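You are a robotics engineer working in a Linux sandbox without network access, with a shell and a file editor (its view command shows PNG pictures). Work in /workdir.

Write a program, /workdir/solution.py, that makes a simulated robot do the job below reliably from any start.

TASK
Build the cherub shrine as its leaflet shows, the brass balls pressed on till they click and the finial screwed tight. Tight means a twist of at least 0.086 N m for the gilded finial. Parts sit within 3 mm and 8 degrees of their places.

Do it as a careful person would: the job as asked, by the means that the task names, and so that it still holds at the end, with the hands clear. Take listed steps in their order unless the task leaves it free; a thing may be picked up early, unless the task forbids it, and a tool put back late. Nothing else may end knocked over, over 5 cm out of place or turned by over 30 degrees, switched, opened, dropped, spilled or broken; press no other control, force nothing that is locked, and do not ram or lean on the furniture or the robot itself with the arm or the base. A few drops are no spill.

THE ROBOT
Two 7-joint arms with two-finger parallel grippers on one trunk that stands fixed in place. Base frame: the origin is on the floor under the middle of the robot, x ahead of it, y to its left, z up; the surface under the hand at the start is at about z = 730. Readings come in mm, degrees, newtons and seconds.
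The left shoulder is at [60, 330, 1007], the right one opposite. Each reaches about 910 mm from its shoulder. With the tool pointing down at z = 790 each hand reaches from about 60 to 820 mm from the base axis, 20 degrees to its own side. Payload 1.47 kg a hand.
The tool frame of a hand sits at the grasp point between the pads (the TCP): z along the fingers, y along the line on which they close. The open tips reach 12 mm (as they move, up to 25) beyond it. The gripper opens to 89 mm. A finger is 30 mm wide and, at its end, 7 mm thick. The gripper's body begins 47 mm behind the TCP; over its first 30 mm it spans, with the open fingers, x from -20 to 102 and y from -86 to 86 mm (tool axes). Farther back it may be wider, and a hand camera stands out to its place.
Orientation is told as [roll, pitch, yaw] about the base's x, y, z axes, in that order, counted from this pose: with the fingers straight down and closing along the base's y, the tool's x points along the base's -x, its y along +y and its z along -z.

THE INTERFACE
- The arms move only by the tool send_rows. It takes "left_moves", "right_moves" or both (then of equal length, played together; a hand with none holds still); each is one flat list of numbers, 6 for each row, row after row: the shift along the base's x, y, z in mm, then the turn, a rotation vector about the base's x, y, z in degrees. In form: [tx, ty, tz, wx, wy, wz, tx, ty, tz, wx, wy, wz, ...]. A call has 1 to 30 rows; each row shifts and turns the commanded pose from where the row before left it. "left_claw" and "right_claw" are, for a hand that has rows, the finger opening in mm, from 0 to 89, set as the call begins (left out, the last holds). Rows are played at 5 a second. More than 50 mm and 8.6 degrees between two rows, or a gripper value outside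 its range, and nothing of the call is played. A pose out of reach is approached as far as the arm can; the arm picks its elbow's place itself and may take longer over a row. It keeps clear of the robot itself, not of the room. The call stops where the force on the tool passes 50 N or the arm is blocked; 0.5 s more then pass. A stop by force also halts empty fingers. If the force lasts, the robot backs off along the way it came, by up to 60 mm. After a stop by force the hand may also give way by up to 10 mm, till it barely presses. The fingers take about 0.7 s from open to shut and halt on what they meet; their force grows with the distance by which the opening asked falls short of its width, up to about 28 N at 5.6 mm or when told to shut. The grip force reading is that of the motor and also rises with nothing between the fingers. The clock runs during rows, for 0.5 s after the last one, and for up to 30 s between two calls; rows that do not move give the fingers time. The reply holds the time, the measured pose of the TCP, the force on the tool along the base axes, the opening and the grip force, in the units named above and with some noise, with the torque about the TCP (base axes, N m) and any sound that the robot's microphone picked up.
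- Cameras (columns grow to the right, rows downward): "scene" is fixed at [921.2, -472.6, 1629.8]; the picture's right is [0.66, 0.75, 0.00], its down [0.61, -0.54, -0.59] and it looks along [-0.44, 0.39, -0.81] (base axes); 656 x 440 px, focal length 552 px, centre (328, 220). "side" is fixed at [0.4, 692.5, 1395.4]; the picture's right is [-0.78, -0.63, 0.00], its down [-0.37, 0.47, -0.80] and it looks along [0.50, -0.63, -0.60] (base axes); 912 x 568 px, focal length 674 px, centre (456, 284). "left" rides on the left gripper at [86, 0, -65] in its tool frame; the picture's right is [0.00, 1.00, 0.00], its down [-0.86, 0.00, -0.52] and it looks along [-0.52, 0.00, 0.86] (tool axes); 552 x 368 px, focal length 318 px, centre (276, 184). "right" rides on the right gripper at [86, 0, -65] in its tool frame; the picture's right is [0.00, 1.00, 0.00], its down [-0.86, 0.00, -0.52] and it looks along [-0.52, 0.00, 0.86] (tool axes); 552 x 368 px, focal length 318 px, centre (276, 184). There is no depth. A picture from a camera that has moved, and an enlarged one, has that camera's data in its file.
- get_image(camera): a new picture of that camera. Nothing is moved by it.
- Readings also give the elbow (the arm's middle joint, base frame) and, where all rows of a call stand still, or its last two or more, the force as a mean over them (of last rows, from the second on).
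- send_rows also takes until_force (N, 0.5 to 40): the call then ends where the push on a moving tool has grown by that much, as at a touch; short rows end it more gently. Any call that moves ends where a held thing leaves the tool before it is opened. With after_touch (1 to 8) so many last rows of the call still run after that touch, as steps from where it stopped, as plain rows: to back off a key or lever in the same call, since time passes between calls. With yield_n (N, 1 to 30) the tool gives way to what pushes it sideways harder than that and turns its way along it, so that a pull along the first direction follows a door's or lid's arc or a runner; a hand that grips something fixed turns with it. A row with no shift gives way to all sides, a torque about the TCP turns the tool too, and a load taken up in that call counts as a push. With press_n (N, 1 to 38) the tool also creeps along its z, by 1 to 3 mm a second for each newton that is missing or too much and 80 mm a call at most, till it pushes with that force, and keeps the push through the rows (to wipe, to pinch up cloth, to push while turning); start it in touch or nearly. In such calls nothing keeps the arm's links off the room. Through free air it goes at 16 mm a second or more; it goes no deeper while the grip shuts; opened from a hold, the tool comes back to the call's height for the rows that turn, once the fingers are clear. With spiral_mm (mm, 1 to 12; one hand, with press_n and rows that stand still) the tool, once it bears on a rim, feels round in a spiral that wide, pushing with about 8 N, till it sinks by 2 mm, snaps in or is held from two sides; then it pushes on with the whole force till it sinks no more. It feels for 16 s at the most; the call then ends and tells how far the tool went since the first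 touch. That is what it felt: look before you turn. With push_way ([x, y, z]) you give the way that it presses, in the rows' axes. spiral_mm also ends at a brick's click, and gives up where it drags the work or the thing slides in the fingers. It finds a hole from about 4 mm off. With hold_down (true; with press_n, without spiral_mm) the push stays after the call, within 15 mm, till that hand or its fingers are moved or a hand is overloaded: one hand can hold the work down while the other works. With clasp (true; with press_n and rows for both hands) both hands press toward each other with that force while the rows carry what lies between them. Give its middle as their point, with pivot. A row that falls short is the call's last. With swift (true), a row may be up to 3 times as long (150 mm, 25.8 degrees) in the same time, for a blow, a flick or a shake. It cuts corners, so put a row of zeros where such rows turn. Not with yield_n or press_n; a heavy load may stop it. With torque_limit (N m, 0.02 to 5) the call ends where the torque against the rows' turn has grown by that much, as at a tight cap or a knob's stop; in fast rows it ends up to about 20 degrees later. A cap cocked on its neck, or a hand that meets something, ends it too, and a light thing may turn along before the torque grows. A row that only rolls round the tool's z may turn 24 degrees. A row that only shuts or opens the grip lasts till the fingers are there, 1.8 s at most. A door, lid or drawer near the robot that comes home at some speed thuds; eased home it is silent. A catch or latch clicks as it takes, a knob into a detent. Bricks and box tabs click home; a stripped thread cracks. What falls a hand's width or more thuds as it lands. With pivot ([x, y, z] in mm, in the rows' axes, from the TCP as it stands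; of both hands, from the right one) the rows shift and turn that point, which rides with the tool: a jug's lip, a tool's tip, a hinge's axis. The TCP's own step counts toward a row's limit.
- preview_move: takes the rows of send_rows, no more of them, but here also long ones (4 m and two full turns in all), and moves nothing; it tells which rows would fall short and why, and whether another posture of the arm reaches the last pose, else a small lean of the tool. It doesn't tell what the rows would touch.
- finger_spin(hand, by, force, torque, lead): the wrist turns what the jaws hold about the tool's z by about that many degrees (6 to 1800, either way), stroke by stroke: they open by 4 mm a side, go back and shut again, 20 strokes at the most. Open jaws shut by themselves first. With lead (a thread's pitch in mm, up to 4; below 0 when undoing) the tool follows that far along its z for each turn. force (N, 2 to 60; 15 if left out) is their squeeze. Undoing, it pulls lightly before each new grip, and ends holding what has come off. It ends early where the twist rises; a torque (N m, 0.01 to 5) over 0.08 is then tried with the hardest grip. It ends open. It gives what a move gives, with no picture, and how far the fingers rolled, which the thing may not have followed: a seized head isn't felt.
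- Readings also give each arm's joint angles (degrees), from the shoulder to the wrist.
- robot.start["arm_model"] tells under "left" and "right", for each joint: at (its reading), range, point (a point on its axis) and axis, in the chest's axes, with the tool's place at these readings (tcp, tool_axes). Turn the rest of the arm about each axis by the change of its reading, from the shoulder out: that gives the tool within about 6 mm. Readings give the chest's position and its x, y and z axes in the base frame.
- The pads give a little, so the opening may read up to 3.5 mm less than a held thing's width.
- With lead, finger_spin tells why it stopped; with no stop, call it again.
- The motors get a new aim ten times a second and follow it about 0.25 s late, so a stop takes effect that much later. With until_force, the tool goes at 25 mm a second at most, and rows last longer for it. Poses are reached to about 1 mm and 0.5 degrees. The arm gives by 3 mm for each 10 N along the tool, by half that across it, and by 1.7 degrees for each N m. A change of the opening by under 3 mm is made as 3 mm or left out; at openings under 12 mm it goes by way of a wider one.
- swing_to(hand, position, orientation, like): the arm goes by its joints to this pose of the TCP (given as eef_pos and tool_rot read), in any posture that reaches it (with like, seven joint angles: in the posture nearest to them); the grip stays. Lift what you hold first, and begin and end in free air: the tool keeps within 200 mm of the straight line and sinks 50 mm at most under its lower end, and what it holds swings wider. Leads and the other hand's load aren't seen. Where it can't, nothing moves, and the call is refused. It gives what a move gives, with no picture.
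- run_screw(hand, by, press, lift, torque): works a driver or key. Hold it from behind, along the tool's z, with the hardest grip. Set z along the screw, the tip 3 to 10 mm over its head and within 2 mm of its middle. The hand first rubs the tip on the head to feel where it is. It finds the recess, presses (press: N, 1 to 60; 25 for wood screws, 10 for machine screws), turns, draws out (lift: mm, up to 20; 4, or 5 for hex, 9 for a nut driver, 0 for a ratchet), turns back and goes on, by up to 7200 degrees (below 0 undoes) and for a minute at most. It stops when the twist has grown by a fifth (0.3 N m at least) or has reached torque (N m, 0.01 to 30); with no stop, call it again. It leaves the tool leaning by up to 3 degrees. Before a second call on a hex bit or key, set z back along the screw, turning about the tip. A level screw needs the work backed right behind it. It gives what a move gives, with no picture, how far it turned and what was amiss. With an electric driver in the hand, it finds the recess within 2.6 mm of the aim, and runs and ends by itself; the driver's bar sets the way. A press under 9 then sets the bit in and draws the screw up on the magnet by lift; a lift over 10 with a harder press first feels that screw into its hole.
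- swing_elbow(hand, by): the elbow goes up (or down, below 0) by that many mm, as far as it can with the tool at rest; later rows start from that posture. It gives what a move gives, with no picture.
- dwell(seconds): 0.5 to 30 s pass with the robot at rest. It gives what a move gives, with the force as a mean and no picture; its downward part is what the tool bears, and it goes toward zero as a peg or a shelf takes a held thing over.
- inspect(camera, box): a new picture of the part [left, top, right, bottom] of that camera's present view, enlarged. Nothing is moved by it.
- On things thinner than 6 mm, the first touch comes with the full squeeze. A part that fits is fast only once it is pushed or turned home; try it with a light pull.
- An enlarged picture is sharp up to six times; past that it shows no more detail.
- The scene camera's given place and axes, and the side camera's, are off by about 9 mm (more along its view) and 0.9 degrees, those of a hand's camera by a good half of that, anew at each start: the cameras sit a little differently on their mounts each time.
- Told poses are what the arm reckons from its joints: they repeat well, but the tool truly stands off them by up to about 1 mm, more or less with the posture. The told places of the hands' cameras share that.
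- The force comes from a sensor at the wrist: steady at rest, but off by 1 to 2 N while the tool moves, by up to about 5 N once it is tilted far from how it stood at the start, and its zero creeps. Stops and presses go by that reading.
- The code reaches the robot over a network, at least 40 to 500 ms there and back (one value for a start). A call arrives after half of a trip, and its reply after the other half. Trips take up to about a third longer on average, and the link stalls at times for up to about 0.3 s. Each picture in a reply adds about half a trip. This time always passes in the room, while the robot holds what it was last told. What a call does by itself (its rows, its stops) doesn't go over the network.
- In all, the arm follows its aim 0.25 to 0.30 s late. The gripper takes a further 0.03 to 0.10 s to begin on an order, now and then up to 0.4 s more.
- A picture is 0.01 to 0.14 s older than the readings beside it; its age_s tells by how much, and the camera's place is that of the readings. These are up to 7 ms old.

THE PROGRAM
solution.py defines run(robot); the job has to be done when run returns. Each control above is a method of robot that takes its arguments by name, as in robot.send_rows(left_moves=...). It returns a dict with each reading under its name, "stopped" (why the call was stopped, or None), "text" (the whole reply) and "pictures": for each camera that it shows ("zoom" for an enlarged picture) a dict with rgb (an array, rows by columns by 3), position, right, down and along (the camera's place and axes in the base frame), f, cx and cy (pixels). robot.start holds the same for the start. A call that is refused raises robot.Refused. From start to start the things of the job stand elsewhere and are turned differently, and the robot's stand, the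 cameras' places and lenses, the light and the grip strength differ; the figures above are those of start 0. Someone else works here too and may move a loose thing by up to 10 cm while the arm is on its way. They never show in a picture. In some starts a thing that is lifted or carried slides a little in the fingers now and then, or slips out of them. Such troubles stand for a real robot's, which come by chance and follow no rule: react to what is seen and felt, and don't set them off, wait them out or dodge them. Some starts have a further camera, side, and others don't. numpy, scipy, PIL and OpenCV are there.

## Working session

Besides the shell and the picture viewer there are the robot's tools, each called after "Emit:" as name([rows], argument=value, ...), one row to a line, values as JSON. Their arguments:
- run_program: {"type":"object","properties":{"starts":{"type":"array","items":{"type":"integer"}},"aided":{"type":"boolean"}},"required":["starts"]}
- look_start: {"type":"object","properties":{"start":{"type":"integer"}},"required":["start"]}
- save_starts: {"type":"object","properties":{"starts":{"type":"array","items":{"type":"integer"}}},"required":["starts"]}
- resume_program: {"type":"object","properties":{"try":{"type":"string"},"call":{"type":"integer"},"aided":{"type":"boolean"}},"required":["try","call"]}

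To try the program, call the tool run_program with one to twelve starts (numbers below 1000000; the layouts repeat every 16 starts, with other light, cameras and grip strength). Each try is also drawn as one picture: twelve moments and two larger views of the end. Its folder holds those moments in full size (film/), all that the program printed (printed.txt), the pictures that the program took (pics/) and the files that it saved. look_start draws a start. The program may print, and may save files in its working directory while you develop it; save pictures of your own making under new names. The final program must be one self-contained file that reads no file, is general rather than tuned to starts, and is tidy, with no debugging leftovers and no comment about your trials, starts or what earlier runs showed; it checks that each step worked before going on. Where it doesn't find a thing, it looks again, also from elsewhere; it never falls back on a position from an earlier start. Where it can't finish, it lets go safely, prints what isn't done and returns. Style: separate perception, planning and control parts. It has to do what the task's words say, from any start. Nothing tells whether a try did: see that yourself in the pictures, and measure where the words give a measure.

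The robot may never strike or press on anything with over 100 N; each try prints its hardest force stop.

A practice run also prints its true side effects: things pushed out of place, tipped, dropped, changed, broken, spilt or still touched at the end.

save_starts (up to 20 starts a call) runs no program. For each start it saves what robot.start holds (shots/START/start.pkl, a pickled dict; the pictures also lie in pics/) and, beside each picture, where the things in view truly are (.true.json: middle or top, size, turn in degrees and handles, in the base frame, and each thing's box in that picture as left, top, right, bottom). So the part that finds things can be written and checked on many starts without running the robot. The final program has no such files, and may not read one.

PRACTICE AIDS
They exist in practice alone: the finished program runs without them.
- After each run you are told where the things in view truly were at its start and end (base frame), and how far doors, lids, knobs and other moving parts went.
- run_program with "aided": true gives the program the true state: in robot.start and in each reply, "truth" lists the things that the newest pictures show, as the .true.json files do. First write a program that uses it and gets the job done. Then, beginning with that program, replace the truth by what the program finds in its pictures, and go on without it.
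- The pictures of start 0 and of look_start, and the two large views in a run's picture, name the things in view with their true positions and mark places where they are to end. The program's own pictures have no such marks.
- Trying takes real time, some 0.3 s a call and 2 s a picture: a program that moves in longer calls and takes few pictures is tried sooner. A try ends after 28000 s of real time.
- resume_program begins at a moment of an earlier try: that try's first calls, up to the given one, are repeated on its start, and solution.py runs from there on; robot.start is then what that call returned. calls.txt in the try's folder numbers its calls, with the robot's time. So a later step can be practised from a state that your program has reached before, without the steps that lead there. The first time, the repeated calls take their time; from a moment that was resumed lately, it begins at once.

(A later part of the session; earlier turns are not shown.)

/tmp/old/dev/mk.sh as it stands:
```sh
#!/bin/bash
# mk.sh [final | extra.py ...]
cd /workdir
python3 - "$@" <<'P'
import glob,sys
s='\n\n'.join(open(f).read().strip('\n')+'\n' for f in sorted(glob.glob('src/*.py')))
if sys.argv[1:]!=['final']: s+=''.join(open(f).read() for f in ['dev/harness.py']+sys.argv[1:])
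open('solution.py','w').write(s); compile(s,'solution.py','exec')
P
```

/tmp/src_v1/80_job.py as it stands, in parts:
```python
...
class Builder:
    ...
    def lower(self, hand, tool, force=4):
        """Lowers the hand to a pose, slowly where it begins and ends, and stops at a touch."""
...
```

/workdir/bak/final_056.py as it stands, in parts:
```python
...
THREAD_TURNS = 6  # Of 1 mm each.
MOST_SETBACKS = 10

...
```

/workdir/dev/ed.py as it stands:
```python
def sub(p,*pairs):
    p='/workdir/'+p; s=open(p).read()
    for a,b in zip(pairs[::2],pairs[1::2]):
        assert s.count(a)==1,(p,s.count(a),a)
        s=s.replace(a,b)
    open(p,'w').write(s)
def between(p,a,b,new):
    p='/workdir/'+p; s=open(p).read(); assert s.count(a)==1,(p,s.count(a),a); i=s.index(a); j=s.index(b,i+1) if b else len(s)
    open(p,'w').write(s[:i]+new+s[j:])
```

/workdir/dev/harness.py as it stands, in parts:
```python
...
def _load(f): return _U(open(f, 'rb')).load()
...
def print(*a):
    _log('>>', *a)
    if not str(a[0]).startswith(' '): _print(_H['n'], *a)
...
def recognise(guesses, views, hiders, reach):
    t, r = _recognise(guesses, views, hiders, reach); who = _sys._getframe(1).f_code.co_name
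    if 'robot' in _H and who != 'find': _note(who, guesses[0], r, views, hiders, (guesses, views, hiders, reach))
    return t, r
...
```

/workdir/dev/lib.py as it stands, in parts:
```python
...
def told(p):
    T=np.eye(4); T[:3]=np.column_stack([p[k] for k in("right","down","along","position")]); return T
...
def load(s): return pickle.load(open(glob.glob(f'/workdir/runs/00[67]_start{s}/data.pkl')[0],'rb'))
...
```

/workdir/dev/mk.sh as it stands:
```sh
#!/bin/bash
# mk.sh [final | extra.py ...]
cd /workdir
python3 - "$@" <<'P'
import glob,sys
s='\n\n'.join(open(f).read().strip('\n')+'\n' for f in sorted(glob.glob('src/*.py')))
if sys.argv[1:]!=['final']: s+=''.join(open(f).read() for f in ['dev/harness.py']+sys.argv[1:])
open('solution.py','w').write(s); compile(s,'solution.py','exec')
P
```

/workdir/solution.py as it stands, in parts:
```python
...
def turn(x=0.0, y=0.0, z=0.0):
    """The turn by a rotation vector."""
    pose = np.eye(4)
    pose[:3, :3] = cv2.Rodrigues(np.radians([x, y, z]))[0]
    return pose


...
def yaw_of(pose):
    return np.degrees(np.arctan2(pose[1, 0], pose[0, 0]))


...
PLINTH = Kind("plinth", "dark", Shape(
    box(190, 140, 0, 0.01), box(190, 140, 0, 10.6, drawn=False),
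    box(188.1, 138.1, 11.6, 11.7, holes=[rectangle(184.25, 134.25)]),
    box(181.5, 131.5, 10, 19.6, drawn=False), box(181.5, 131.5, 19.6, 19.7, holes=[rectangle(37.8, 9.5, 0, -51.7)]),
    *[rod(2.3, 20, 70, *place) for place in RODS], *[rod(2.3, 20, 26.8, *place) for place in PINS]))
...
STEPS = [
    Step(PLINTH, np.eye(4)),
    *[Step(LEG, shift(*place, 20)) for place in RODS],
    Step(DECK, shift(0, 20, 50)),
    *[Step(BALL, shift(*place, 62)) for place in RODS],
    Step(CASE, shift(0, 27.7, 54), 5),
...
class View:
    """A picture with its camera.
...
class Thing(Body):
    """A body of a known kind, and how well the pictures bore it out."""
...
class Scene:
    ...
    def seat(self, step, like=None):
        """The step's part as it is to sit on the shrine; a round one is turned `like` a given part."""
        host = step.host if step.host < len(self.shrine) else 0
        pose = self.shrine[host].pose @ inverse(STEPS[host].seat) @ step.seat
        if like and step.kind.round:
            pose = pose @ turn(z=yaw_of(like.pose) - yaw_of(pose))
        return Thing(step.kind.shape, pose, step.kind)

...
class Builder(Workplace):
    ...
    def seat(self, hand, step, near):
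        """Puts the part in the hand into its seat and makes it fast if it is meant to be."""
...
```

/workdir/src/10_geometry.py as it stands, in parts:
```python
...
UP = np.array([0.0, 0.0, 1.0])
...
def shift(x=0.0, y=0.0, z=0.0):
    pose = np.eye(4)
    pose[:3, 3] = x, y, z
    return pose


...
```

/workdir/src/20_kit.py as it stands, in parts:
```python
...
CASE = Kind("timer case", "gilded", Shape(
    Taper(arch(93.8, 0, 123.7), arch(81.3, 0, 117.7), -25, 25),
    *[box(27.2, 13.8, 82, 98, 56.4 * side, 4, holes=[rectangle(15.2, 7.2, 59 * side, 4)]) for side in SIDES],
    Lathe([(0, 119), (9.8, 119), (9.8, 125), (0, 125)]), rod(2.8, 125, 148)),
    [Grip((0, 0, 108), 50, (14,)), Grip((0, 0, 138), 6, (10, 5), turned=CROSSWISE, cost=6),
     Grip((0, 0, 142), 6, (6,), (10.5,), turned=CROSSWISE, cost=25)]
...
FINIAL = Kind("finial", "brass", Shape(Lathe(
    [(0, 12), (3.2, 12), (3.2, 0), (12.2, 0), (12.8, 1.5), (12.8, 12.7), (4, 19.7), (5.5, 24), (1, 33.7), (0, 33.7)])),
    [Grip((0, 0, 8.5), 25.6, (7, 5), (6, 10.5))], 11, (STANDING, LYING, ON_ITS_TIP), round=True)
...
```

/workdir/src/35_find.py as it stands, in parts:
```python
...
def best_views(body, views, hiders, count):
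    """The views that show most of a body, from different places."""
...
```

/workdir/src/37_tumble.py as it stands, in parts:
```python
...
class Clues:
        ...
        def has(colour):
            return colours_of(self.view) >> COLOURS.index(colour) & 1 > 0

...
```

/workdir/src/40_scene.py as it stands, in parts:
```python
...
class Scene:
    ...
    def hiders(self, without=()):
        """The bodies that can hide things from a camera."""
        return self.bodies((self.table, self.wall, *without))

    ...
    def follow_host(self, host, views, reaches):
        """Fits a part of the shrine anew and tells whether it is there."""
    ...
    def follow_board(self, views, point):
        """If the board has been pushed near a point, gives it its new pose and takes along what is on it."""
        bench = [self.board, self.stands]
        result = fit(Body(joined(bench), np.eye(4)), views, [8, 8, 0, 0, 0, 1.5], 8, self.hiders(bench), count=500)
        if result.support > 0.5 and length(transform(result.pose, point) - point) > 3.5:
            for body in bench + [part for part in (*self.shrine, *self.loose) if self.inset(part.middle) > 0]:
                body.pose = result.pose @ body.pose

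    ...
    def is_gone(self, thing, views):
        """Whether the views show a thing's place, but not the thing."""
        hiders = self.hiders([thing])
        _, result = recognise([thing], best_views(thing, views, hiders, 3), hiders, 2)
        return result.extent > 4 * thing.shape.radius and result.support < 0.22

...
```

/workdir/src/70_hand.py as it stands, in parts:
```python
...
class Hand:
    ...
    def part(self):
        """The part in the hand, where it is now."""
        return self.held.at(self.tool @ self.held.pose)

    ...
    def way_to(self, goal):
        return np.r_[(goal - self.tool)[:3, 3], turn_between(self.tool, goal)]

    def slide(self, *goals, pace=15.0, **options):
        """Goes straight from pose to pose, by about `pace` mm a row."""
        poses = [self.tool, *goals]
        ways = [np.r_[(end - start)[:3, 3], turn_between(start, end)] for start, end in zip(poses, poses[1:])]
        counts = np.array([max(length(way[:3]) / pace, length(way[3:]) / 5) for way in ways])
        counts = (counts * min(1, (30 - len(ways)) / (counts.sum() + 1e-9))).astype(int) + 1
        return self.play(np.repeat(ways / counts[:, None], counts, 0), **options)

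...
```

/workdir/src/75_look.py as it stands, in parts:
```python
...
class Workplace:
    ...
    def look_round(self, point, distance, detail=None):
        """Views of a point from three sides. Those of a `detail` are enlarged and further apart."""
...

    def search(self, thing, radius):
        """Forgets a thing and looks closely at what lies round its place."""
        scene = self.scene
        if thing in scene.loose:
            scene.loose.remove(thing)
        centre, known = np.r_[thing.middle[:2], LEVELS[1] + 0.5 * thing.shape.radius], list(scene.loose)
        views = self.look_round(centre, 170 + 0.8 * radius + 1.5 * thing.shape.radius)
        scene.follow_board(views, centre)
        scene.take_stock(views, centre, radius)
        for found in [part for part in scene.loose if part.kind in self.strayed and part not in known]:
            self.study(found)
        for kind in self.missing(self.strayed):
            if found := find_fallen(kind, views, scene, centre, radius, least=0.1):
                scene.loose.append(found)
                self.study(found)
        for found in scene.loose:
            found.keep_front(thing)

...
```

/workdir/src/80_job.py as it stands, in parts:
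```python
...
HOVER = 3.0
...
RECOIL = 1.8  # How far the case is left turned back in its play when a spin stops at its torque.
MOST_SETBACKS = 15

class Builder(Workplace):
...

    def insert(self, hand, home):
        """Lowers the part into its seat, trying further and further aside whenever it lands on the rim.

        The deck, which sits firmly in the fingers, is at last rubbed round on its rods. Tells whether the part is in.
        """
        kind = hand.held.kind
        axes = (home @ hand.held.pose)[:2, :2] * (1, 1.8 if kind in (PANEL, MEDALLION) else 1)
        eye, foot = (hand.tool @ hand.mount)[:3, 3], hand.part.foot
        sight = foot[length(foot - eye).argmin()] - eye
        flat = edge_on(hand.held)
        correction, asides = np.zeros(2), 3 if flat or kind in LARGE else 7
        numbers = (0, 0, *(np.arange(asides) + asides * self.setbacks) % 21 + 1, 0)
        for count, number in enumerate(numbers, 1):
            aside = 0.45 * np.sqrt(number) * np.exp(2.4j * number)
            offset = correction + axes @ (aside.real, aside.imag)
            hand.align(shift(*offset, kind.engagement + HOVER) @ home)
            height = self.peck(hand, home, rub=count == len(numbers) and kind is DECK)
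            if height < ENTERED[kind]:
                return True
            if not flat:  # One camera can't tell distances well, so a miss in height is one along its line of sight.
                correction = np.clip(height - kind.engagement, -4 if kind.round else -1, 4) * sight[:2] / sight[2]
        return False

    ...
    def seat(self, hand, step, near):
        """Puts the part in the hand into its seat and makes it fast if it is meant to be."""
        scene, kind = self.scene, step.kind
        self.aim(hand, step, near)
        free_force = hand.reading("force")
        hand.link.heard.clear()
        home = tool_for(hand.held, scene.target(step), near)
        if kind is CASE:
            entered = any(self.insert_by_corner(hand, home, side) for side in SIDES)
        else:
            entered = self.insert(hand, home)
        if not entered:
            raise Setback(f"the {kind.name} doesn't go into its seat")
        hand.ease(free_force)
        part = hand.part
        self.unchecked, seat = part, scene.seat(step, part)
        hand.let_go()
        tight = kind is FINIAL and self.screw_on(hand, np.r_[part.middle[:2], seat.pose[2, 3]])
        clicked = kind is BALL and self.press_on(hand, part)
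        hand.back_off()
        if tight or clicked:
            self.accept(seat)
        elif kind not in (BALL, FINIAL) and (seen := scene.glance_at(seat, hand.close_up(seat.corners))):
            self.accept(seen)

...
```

```bash
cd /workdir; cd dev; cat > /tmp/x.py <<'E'
from ed import sub
sub('src/80_job.py','MOST_SETBACKS = 15','MOST_SETBACKS = 10')
sub('src/80_job.py','''    def insert(self, hand, home):
''','''    def feel_stud(self, hand, home):
        """Touches the stud's tip with the finial's underside, and gives the home at the height that this shows.

        The thread catches so little below the tip that pictures can't tell whether it has.
        """
        hand.slide(shift(*7 * home[:3, 1] + (FINIAL.engagement + 9) * UP) @ home, pace=4)
        hand.lower(11, 3)
        tip = -hand.way_to(home)[2]
        hand.slide(shift(z=HOVER + 2) @ hand.tool, pace=3)
        return shift(z=tip - FINIAL.engagement) @ home

    def insert(self, hand, home):
''')
sub('src/80_job.py','''            entered = self.insert(hand, home)
''','''            entered = self.insert(hand, self.feel_stud(hand, home) if kind is FINIAL else home)
''')
sub('src/75_look.py','''    def search(self, thing, radius):
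''','''    def check_case(self, views):
        """Ends the work if the seated case is seen to have come off, since going on would only do more harm."""
        scene = self.scene
        for number in [number for number, part in enumerate(scene.shrine) if part.kind is CASE]:
            if scene.is_gone(scene.shrine[number], views):
                views = self.look_round(scene.shrine[number].middle, 330)
                if scene.follow_host(0, views, (1, 4)) and scene.is_gone(scene.shrine[number], views):
                    del scene.shrine[number:]
                    raise RuntimeError("the timer case has come off the deck")

    def search(self, thing, radius):
''')
sub('src/75_look.py','''        scene.follow_board(views, centre)
''','''        scene.follow_board(views, centre)
        self.check_case(views)
''')
E
python3 - < /tmp/x.py; cd /workdir; git diff --stat 2>/dev/null | tail -1
cat > dev/x13.py <<'E'
def _resume(robot):
    import glob
    b, hand, home0 = next(x for x in map(_load, sorted(glob.glob('/workdir/runs/053_start108/ck/*_insert.pkl'))[::-1]) if x[1].held.kind is FINIAL)
    held, grasp = hand.held, hand.grasp
    hand = next(h for h in b.hands.values() if h.side == 'left'); hand.held, hand.grasp = held, grasp
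    hand.link.readings.update({k: v for k, v in robot.start.items() if k != 'pictures'})
    home = shift(z=-14) @ hand.tool
    hand.slide(shift(z=6) @ hand.tool)
    new = b.feel_stud(hand, home)
    print('miss', (new - home)[:3, 3])
    print('in', b.insert(hand, new), -hand.way_to(new)[2])
E
dev/mk.sh dev/x13.py; cat dev/lib.py | head -40; cat > /tmp/fp.py <<'E'
import glob,sys,time
from lib import *
t0=time.time()
for f in sorted(glob.glob('/workdir/runs/05[34]*/ck/*_stock.pkl'))[::-1]:
    if int(f.split('/')[-1][:4])<380: continue
    s,v,c,r=_load(f)
    case=[p for p in s.shrine if p.kind is CASE]
    if not case or r>400: continue
    h=s.hiders(case); _,res=recognise(case,best_views(case[0],v,h,3),h,2)
    _print(f[14:],'sup %.2f ext %.0f/%.0f'%(res.support,res.extent,4*case[0].shape.radius),s.is_gone(case[0],v),flush=True)
    if time.time()-t0>70: break
E
cd dev; (python3 - < /tmp/fp.py > /tmp/fp.out 2>&1 &)
```

```text
import glob,sys,pickle,time,os
sys.path.insert(0,'/workdir/dev')
for _f in sorted(glob.glob('/workdir/src/*.py')): exec(compile(open(_f).read(),_f,'exec'))
exec(compile(open('/workdir/dev/harness.py').read(),'harness','exec')); print=_print; ld=_load; dump=_dump; desc=_desc; ovl=_draw
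from sheet import sheet,gam
np.set_printoptions(precision=2,suppress=True,linewidth=170)
def rectify(p,T,xr,yr,s,g=0.6,tick=10):
    X,Y=np.meshgrid(np.arange(xr[0],xr[1],1/s),np.arange(yr[1],yr[0],-1/s))
    W=transform(inverse(p['T'])@T,np.stack([X,Y,0*X],-1))
    uv=W[...,:2]/W[...,2:]*p['f']+[p['cx']-.5,p['cy']-.5]
    im=gam(cv2.remap(p['rgb'],uv.astype('f'),None,cv2.INTER_CUBIC),g); o=im.copy()
    for x in range(-1000,1000,tick):
        if xr[0]<x<xr[1]:
            u=int(round((x-xr[0])*s)); o[:,u]=(255,0,0) if x==0 else (0,255,255)
            if x%(2*tick)==0: cv2.putText(im,str(x),(u-8,im.shape[0]-3),0,.35,(255,0,0),1)
        if yr[0]<x<yr[1]:
            v=int(round((yr[1]-x)*s)); o[v]=(255,0,0) if x==0 else (0,255,255)
            if x%(2*tick)==0: cv2.putText(im,str(x),(0,v+3),0,.35,(255,0,0),1)
    return cv2.addWeighted(im,.8,o,.2,0)
def told(p):
    T=np.eye(4); T[:3]=np.column_stack([p[k] for k in("right","down","along","position")]); return T
def vec(T): return np.r_[T[:3,3],turn_between(np.eye(4),T)]
def mat(x): return shift(*x[:3])@turn(*x[3:])
def load(s): return pickle.load(open(glob.glob(f'/workdir/runs/00[67]_start{s}/data.pkl')[0],'rb'))
def mkview(p,mount):
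    T=told(p)@inverse(CAMERA); T[:3,3]=p['read'][p['cam']+'_eef_pos']
    v=View(p,T@mount,fingers(p['read'][p['cam']+'_finger_gap'],T)); v.tool=T; v.tag=p['tag']; v.cam=p['cam']; return v

def survey_data(s):
    M=pickle.load(open('/workdir/dev/mounts.pkl','rb')); D=load(s); V=[mkview(p,M[s,p['cam']]) for p in D['pics']]
    cast={v.cam:colour_cast(v) for v in V if v.tag=='over'}
    for v in V: v.cast=cast[v.cam]; v.doubt=.6
    return D,V
def rundir(a): return sorted(glob.glob('/workdir/runs/*'+a if '_' in str(a) else f'/workdir/runs/*_start{a}'))[-1]
def ldf(run,pat,sub='fits'): return ld(sorted(glob.glob(f'{rundir(run)}/{sub}/*{pat}*.pkl'))[0])
def zoom(view,point,mm,bodies=(),hiders=(),g=.5,size=500):
    """crop of about mm width round a 3D point, with the bodies' edges dotted"""
    c=view.project(np.array(point,float)); k=size/(mm/view.pixel_size(np.array(point,float))); o=size/2-k*c
    im=cv2.warpAffine(gam(view.rgb,g),np.c_[k*np.eye(2),o],(size,size),flags=cv2.INTER_CUBIC)
    for b,col in zip(bodies,[(255,0,0),(0,255,0),(0,90,255),(255,255,0)]*9):
```

Emit:
resume_program(try="062_start140", call=505)

```text
start 140: the program ran to its end; ended at 740 s after 6 calls; force stops 0; side effects: shrine finial is still touched; picture: runs/064_start140/film.png
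truly, at the start (base frame, mm): black plinth middle [448.0, 87.0, 777.0], turned -5.0 degrees; turned leg middle [349.0, 365.0, 757.0], turned -173.0 degrees; turned leg middle [327.0, 278.0, 757.0], turned 174.0 degrees; turned leg middle [288.0, 210.0, 740.0], turned -86.0 degrees; turned leg middle [409.0, 303.0, 757.0], turned -117.0 degrees; black deck middle [480.0, 325.0, 757.0], turned -90.0 degrees; gilded timer case middle [657.0, 385.0, 816.0], turned 145.0 degrees; cherub panel middle [617.0, -200.0, 807.0], turned -90.0 degrees; resin wing middle [610.0, -72.0, 775.0], turned -90.0 degrees; candle cup middle [377.0, -168.0, 753.0], turned -142.0 degrees; little candle middle [606.0, -300.0, 737.0], turned 180.0 degrees; resin wing middle [540.0, -72.0, 775.0], turned -90.0 degrees; candle cup middle [551.0, -313.0, 742.0], turned -176.0 degrees; little candle middle [607.0, -9.0, 766.0], turned -117.0 degrees; halo cog middle [603.0, 265.0, 748.0], turned -78.0 degrees; oval medallion middle [540.0, -190.0, 764.0], turned -90.0 degrees
truly, at the end (base frame, mm): black plinth middle [448.0, 87.0, 777.0], turned -4.0 degrees; turned leg middle [382.0, 142.0, 777.0], turned 114.0 degrees; turned leg middle [517.0, 72.0, 777.0], turned -41.0 degrees; turned leg middle [522.0, 131.0, 777.0], turned 138.0 degrees; black deck middle [449.0, 106.0, 807.0], turned -4.0 degrees; gilded timer case middle [450.0, 114.0, 870.0], turned -4.0 degrees; cherub panel middle [446.0, 77.0, 861.0], turned -4.0 degrees; resin wing middle [364.0, 126.0, 913.0], turned 176.0 degrees; candle cup middle [377.0, -168.0, 753.0], turned -142.0 degrees; little candle middle [606.0, -300.0, 737.0], turned 180.0 degrees; resin wing middle [536.0, 113.0, 913.0], turned -4.0 degrees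; candle cup middle [551.0, -313.0, 742.0], turned -176.0 degrees; little candle middle [607.0, -9.0, 766.0], turned -117.0 degrees; halo cog middle [450.0, 114.0, 927.0], turned -92.0 degrees; oval medallion middle [540.0, -190.0, 764.0], turned -90.0 degrees; brass ball middle [522.0, 131.0, 815.0], turned 29.0 degrees
4 miss [0.  0.  3.5]
6 in True 5.600000000000023
calls 6 robot s 740.2 real 23 cpu 0
```

```bash
cat /tmp/fp.out | cut -c1-150 | head -70; head -30 /workdir/dev/t_lean.py
```

```text
Traceback (most recent call last):
  File "<stdin>", line 6, in <module>
NameError: name '_load' is not defined. Did you mean: 'load'?
from lib import *
sc=ld('sc21.pkl'); st=load(21)['start']; arms=[Arm(x,st) for x in('left','right')]
print(desc(sc.shrine[0]), yaw_of(sc.shrine[0].pose))
P=shift(606,29,742)@turn(z=-10); sc.shrine=[sc.shrine[0].at(P)]
for step in STEPS[1:11]:
    t=[t for t in sc.loose if t.kind is step.kind]
    if t: sc.loose.remove(t[0])
    sc.shrine.append(sc.seat(step))
old=[t for t in sc.loose if t.kind is PANEL][0]; sc.loose.remove(old)
sc.loose=[t for t in sc.loose if not(t.kind is CANDLE and length(t.middle[:2]-(558,-82))<30)]
pose=P@shift(-4.4,-55.6,46)@turn(x=-54)@shift(*-PANEL.shape.middle)
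th=sc.at_rest(old.at(pose)); sc.loose.append(th); print(desc(th),[desc(t) for t in sc.loose])
dump((sc,th),'/tmp/lean.pkl')
barred=[]
while True:
    t0=time.time(); m=Planner(sc,arms,PANEL,sc.target(STEPS[11]),barred).first_move([th])
    if np.isinf(m.cost): break
    print(m.arm.side,round(m.cost),m.grasp.grip,'lean %.0f'%angle_between(m.pick[:3,2],-UP),'tool in part',m.grasp.tool[:3,2].round(2),m.grasp.tool[:3,3].round(1),'%.0fs'%(time.time()-t0)); barred.append(m.grasp.grip)
pl=Planner(sc,arms,PANEL); r=pl.rough_pick(th); d=pl.drag(th)
print('rough',r.cost,r.grasp and r.grasp.width,'drag',d.cost,d.goal and (d.goal.middle-th.middle), len(clearings(sc,th)))
```

```bash
cd /workdir; dev/mk.sh final; cd dev; sed -i 's/_load(f)/ld(f)/; s/_print/print/; s/>70/>30/' /tmp/fp.py; python3 - < /tmp/fp.py > /tmp/fp.out 2>&1 &
cd /workdir/dev; cat > /tmp/tp.py <<'E'
from lib import *
import json
def V(run,n):
    f=glob.glob(f'/workdir/runs/{run}/pics/{n}_*.png')[0]; j=json.load(open(f[:-4]+'.json'))
    p=dict(j); p['rgb']=cv2.imread(f)[...,::-1].copy(); return p
p=V('062_start140',611); print({k:v for k,v in p.items() if k!='rgb'})
s,_,_,_=ld(sorted(glob.glob('/workdir/runs/053_start108/ck/*_stock.pkl'))[0])
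for run,ns,P,upto in (('062_start140',(611,615,619),(448,87,-4),15),('062_start144',(667,671,675),(530,-50,-27),11),('062_start144',(718,722,726),(530,-50,-27),11)):
    views=[]
    for n in ns:
        p=V(run,n); p={**p,**p.get('camera',{})} if isinstance(p.get('camera'),dict) else p
        views.append(View(p,told(p),[]))
    s.loose=[]; s.shrine=[Thing(PLINTH.shape,shift(P[0],P[1],742)@turn(z=P[2]),PLINTH)]
    for st in STEPS[1:upto]: s.shrine.append(s.seat(st))
    for v in views: v.doubt=3
    ok=s.follow_host(0,views,(4,10))
    case=s.shrine[10]; h=s.hiders([case]); _,res=recognise([case],best_views(case,views,h,3),h,2)
    print(run,ns,'plinth',ok,s.shrine[0].middle,yaw_of(s.shrine[0].pose),'sup %.2f ext %.0f'%(res.support,res.extent),s.is_gone(case,views))
E
timeout 40 python3 - < /tmp/tp.py 2>&1 | tail -12; wait; cut -c1-150 /tmp/fp.out | head -70
```

```text
{'position': [389.0, -71.3, 1089.5], 'right': [-0.4991, 0.8665, -0.0026], 'down': [0.8665, 0.4991, 0.0004], 'along': [0.0016, -0.002, -1.0], 'f': 318.2, 'cx': 276.0, 'cy': 184.0, 'age_s': 0.037}
062_start140 (611, 615, 619) plinth True [445.87  79.5  777.  ] -0.25249961267894233 sup 0.00 ext 251 False
062_start144 (667, 671, 675) plinth True [532.77 -54.04 777.  ] -27.65082723335797 sup 0.35 ext 2251 False
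062_start144 (718, 722, 726) plinth True [531.98 -56.42 777.  ] -28.05698983767766 sup 0.06 ext 2277 True
054_start25/ck/1748_stock.pkl sup 0.56 ext 628/364 False
054_start25/ck/1671_stock.pkl sup 0.00 ext 0/364 False
054_start25/ck/1646_stock.pkl sup 0.00 ext 0/364 False
054_start25/ck/1633_stock.pkl sup 0.59 ext 623/364 False
054_start25/ck/1619_stock.pkl sup 0.00 ext 0/364 False
054_start25/ck/1597_stock.pkl sup 0.45 ext 288/364 False
054_start25/ck/1570_stock.pkl sup 0.60 ext 240/364 False
054_start25/ck/1543_stock.pkl sup 0.00 ext 0/364 False
054_start25/ck/1529_stock.pkl sup 0.57 ext 774/364 False
054_start25/ck/1495_stock.pkl sup 0.00 ext 0/364 False
054_start25/ck/1473_stock.pkl sup 0.59 ext 350/364 False
054_start25/ck/1457_stock.pkl sup 0.47 ext 636/364 False
054_start25/ck/1432_stock.pkl sup 0.00 ext 0/364 False
054_start25/ck/1420_stock.pkl sup 0.53 ext 271/364 False
054_start25/ck/1396_stock.pkl sup 0.54 ext 353/364 False
054_start25/ck/1373_stock.pkl sup 0.55 ext 823/364 False
054_start25/ck/1349_stock.pkl sup 0.61 ext 615/364 False
054_start25/ck/1324_stock.pkl sup 0.00 ext 0/364 False
054_start25/ck/1298_stock.pkl sup 0.50 ext 1180/364 False
054_start25/ck/1281_stock.pkl sup 0.51 ext 649/364 False
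054_start25/ck/1263_stock.pkl sup 0.00 ext 0/364 False
054_start25/ck/1174_stock.pkl sup 0.00 ext 0/364 False
054_start25/ck/1147_stock.pkl sup 0.45 ext 629/364 False
054_start25/ck/1124_stock.pkl sup 0.64 ext 712/364 False
054_start25/ck/1100_stock.pkl sup 0.56 ext 207/364 False
054_start25/ck/1076_stock.pkl sup 0.55 ext 598/364 False
054_start25/ck/1049_stock.pkl sup 0.58 ext 289/364 False
054_start25/ck/1023_stock.pkl sup 0.00 ext 0/364 False
054_start25/ck/0999_stock.pkl sup 0.62 ext 466/364 False
054_start25/ck/0938_stock.pkl sup 0.00 ext 0/364 False
054_start25/ck/0901_stock.pkl sup 0.42 ext 492/364 False
054_start25/ck/0856_stock.pkl sup 0.00 ext 0/364 False
054_start25/ck/0668_stock.pkl sup 0.00 ext 0/364 False
054_start25/ck/0592_stock.pkl sup 0.57 ext 1501/364 False
054_start25/ck/0506_stock.pkl sup 0.58 ext 1084/364 False
054_start25/ck/0438_stock.pkl sup 0.57 ext 2017/364 False
054_start25/ck/0417_stock.pkl sup 0.53 ext 774/364 False
054_start24/ck/1033_stock.pkl sup 0.47 ext 413/364 False
054_start24/ck/0994_stock.pkl sup 0.00 ext 0/364 False
054_start24/ck/0870_stock.pkl sup 0.00 ext 0/364 False
054_start24/ck/0832_stock.pkl sup 0.00 ext 0/364 False
054_start24/ck/0748_stock.pkl sup 0.00 ext 0/364 False
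054_start24/ck/0682_stock.pkl sup 0.64 ext 479/364 False
054_start24/ck/0576_stock.pkl sup 0.00 ext 0/364 False
054_start24/ck/0506_stock.pkl sup 0.50 ext 1053/364 False
054_start24/ck/0423_stock.pkl sup 0.53 ext 758/364 False
054_start22/ck/1106_stock.pkl sup 0.00 ext 0/364 False
054_start22/ck/1029_stock.pkl sup 0.00 ext 0/364 False
054_start22/ck/0998_stock.pkl sup 0.47 ext 1159/364 False
054_start22/ck/0935_stock.pkl sup 0.50 ext 278/364 False
054_start22/ck/0850_stock.pkl sup 0.00 ext 0/364 False
054_start22/ck/0741_stock.pkl sup 0.00 ext 0/364 False
054_start22/ck/0655_stock.pkl sup 0.58 ext 1151/364 False
054_start22/ck/0583_stock.pkl sup 0.58 ext 1741/364 False
054_start22/ck/0517_stock.pkl sup 0.57 ext 1567/364 False
054_start21/ck/2231_stock.pkl sup 0.47 ext 970/364 False
054_start21/ck/2150_stock.pkl sup 0.47 ext 988/364 False
054_start21/ck/2119_stock.pkl sup 0.44 ext 966/364 False
054_start21/ck/2079_stock.pkl sup 0.48 ext 843/364 False
054_start21/ck/2048_stock.pkl sup 0.48 ext 821/364 False
054_start21/ck/2018_stock.pkl sup 0.47 ext 876/364 False
054_start21/ck/1987_stock.pkl sup 0.47 ext 631/364 False
054_start21/ck/1894_stock.pkl sup 0.00 ext 0/364 False
054_start21/ck/1789_stock.pkl sup 0.00 ext 0/364 False
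054_start21/ck/1676_stock.pkl sup 0.52 ext 1535/364 False
054_start21/ck/1562_stock.pkl sup 0.53 ext 795/364 False
054_start21/ck/1477_stock.pkl sup 0.52 ext 314/364 False
054_start20/ck/3018_stock.pkl sup 0.55 ext 270/364 False
054_start20/ck/2928_stock.pkl sup 0.00 ext 0/364 False
054_start20/ck/2905_stock.pkl sup 0.00 ext 0/364 False
```

```bash
cd /workdir; grep -c "True$" /tmp/fp.out; dev/mk.sh final; cp solution.py bak/final_065.py; tar czf bak/src_065.tgz src; md5sum solution.py; diff bak/final_061.py solution.py; awk 'length>120' solution.py | wc -l
```

```text
0
a1199ae2247df22b10ae405c6e1238e9  solution.py
2513a2514,2523
>     def check_case(self, views):
>         """Ends the work if the seated case is seen to have come off, since going on would only do more harm."""
>         scene = self.scene
>         for number in [number for number, part in enumerate(scene.shrine) if part.kind is CASE]:
>             if scene.is_gone(scene.shrine[number], views):
>                 views = self.look_round(scene.shrine[number].middle, 330)
>                 if scene.follow_host(0, views, (1, 4)) and scene.is_gone(scene.shrine[number], views):
>                     del scene.shrine[number:]
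>                     raise RuntimeError("the timer case has come off the deck")
> 
2521a2532
>         self.check_case(views)
2597c2608
< MOST_SETBACKS = 15
---
> MOST_SETBACKS = 10
2763a2775,2785
>     def feel_stud(self, hand, home):
>         """Touches the stud's tip with the finial's underside, and gives the home at the height that this shows.
> 
>         The thread catches so little below the tip that pictures can't tell whether it has.
>         """
>         hand.slide(shift(*7 * home[:3, 1] + (FINIAL.engagement + 9) * UP) @ home, pace=4)
>         hand.lower(11, 3)
>         tip = -hand.way_to(home)[2]
>         hand.slide(shift(z=HOVER + 2) @ hand.tool, pace=3)
>         return shift(z=tip - FINIAL.engagement) @ home
> 
2855c2877
<             entered = self.insert(hand, home)
---
>             entered = self.insert(hand, self.feel_stud(hand, home) if kind is FINIAL else home)
0
```

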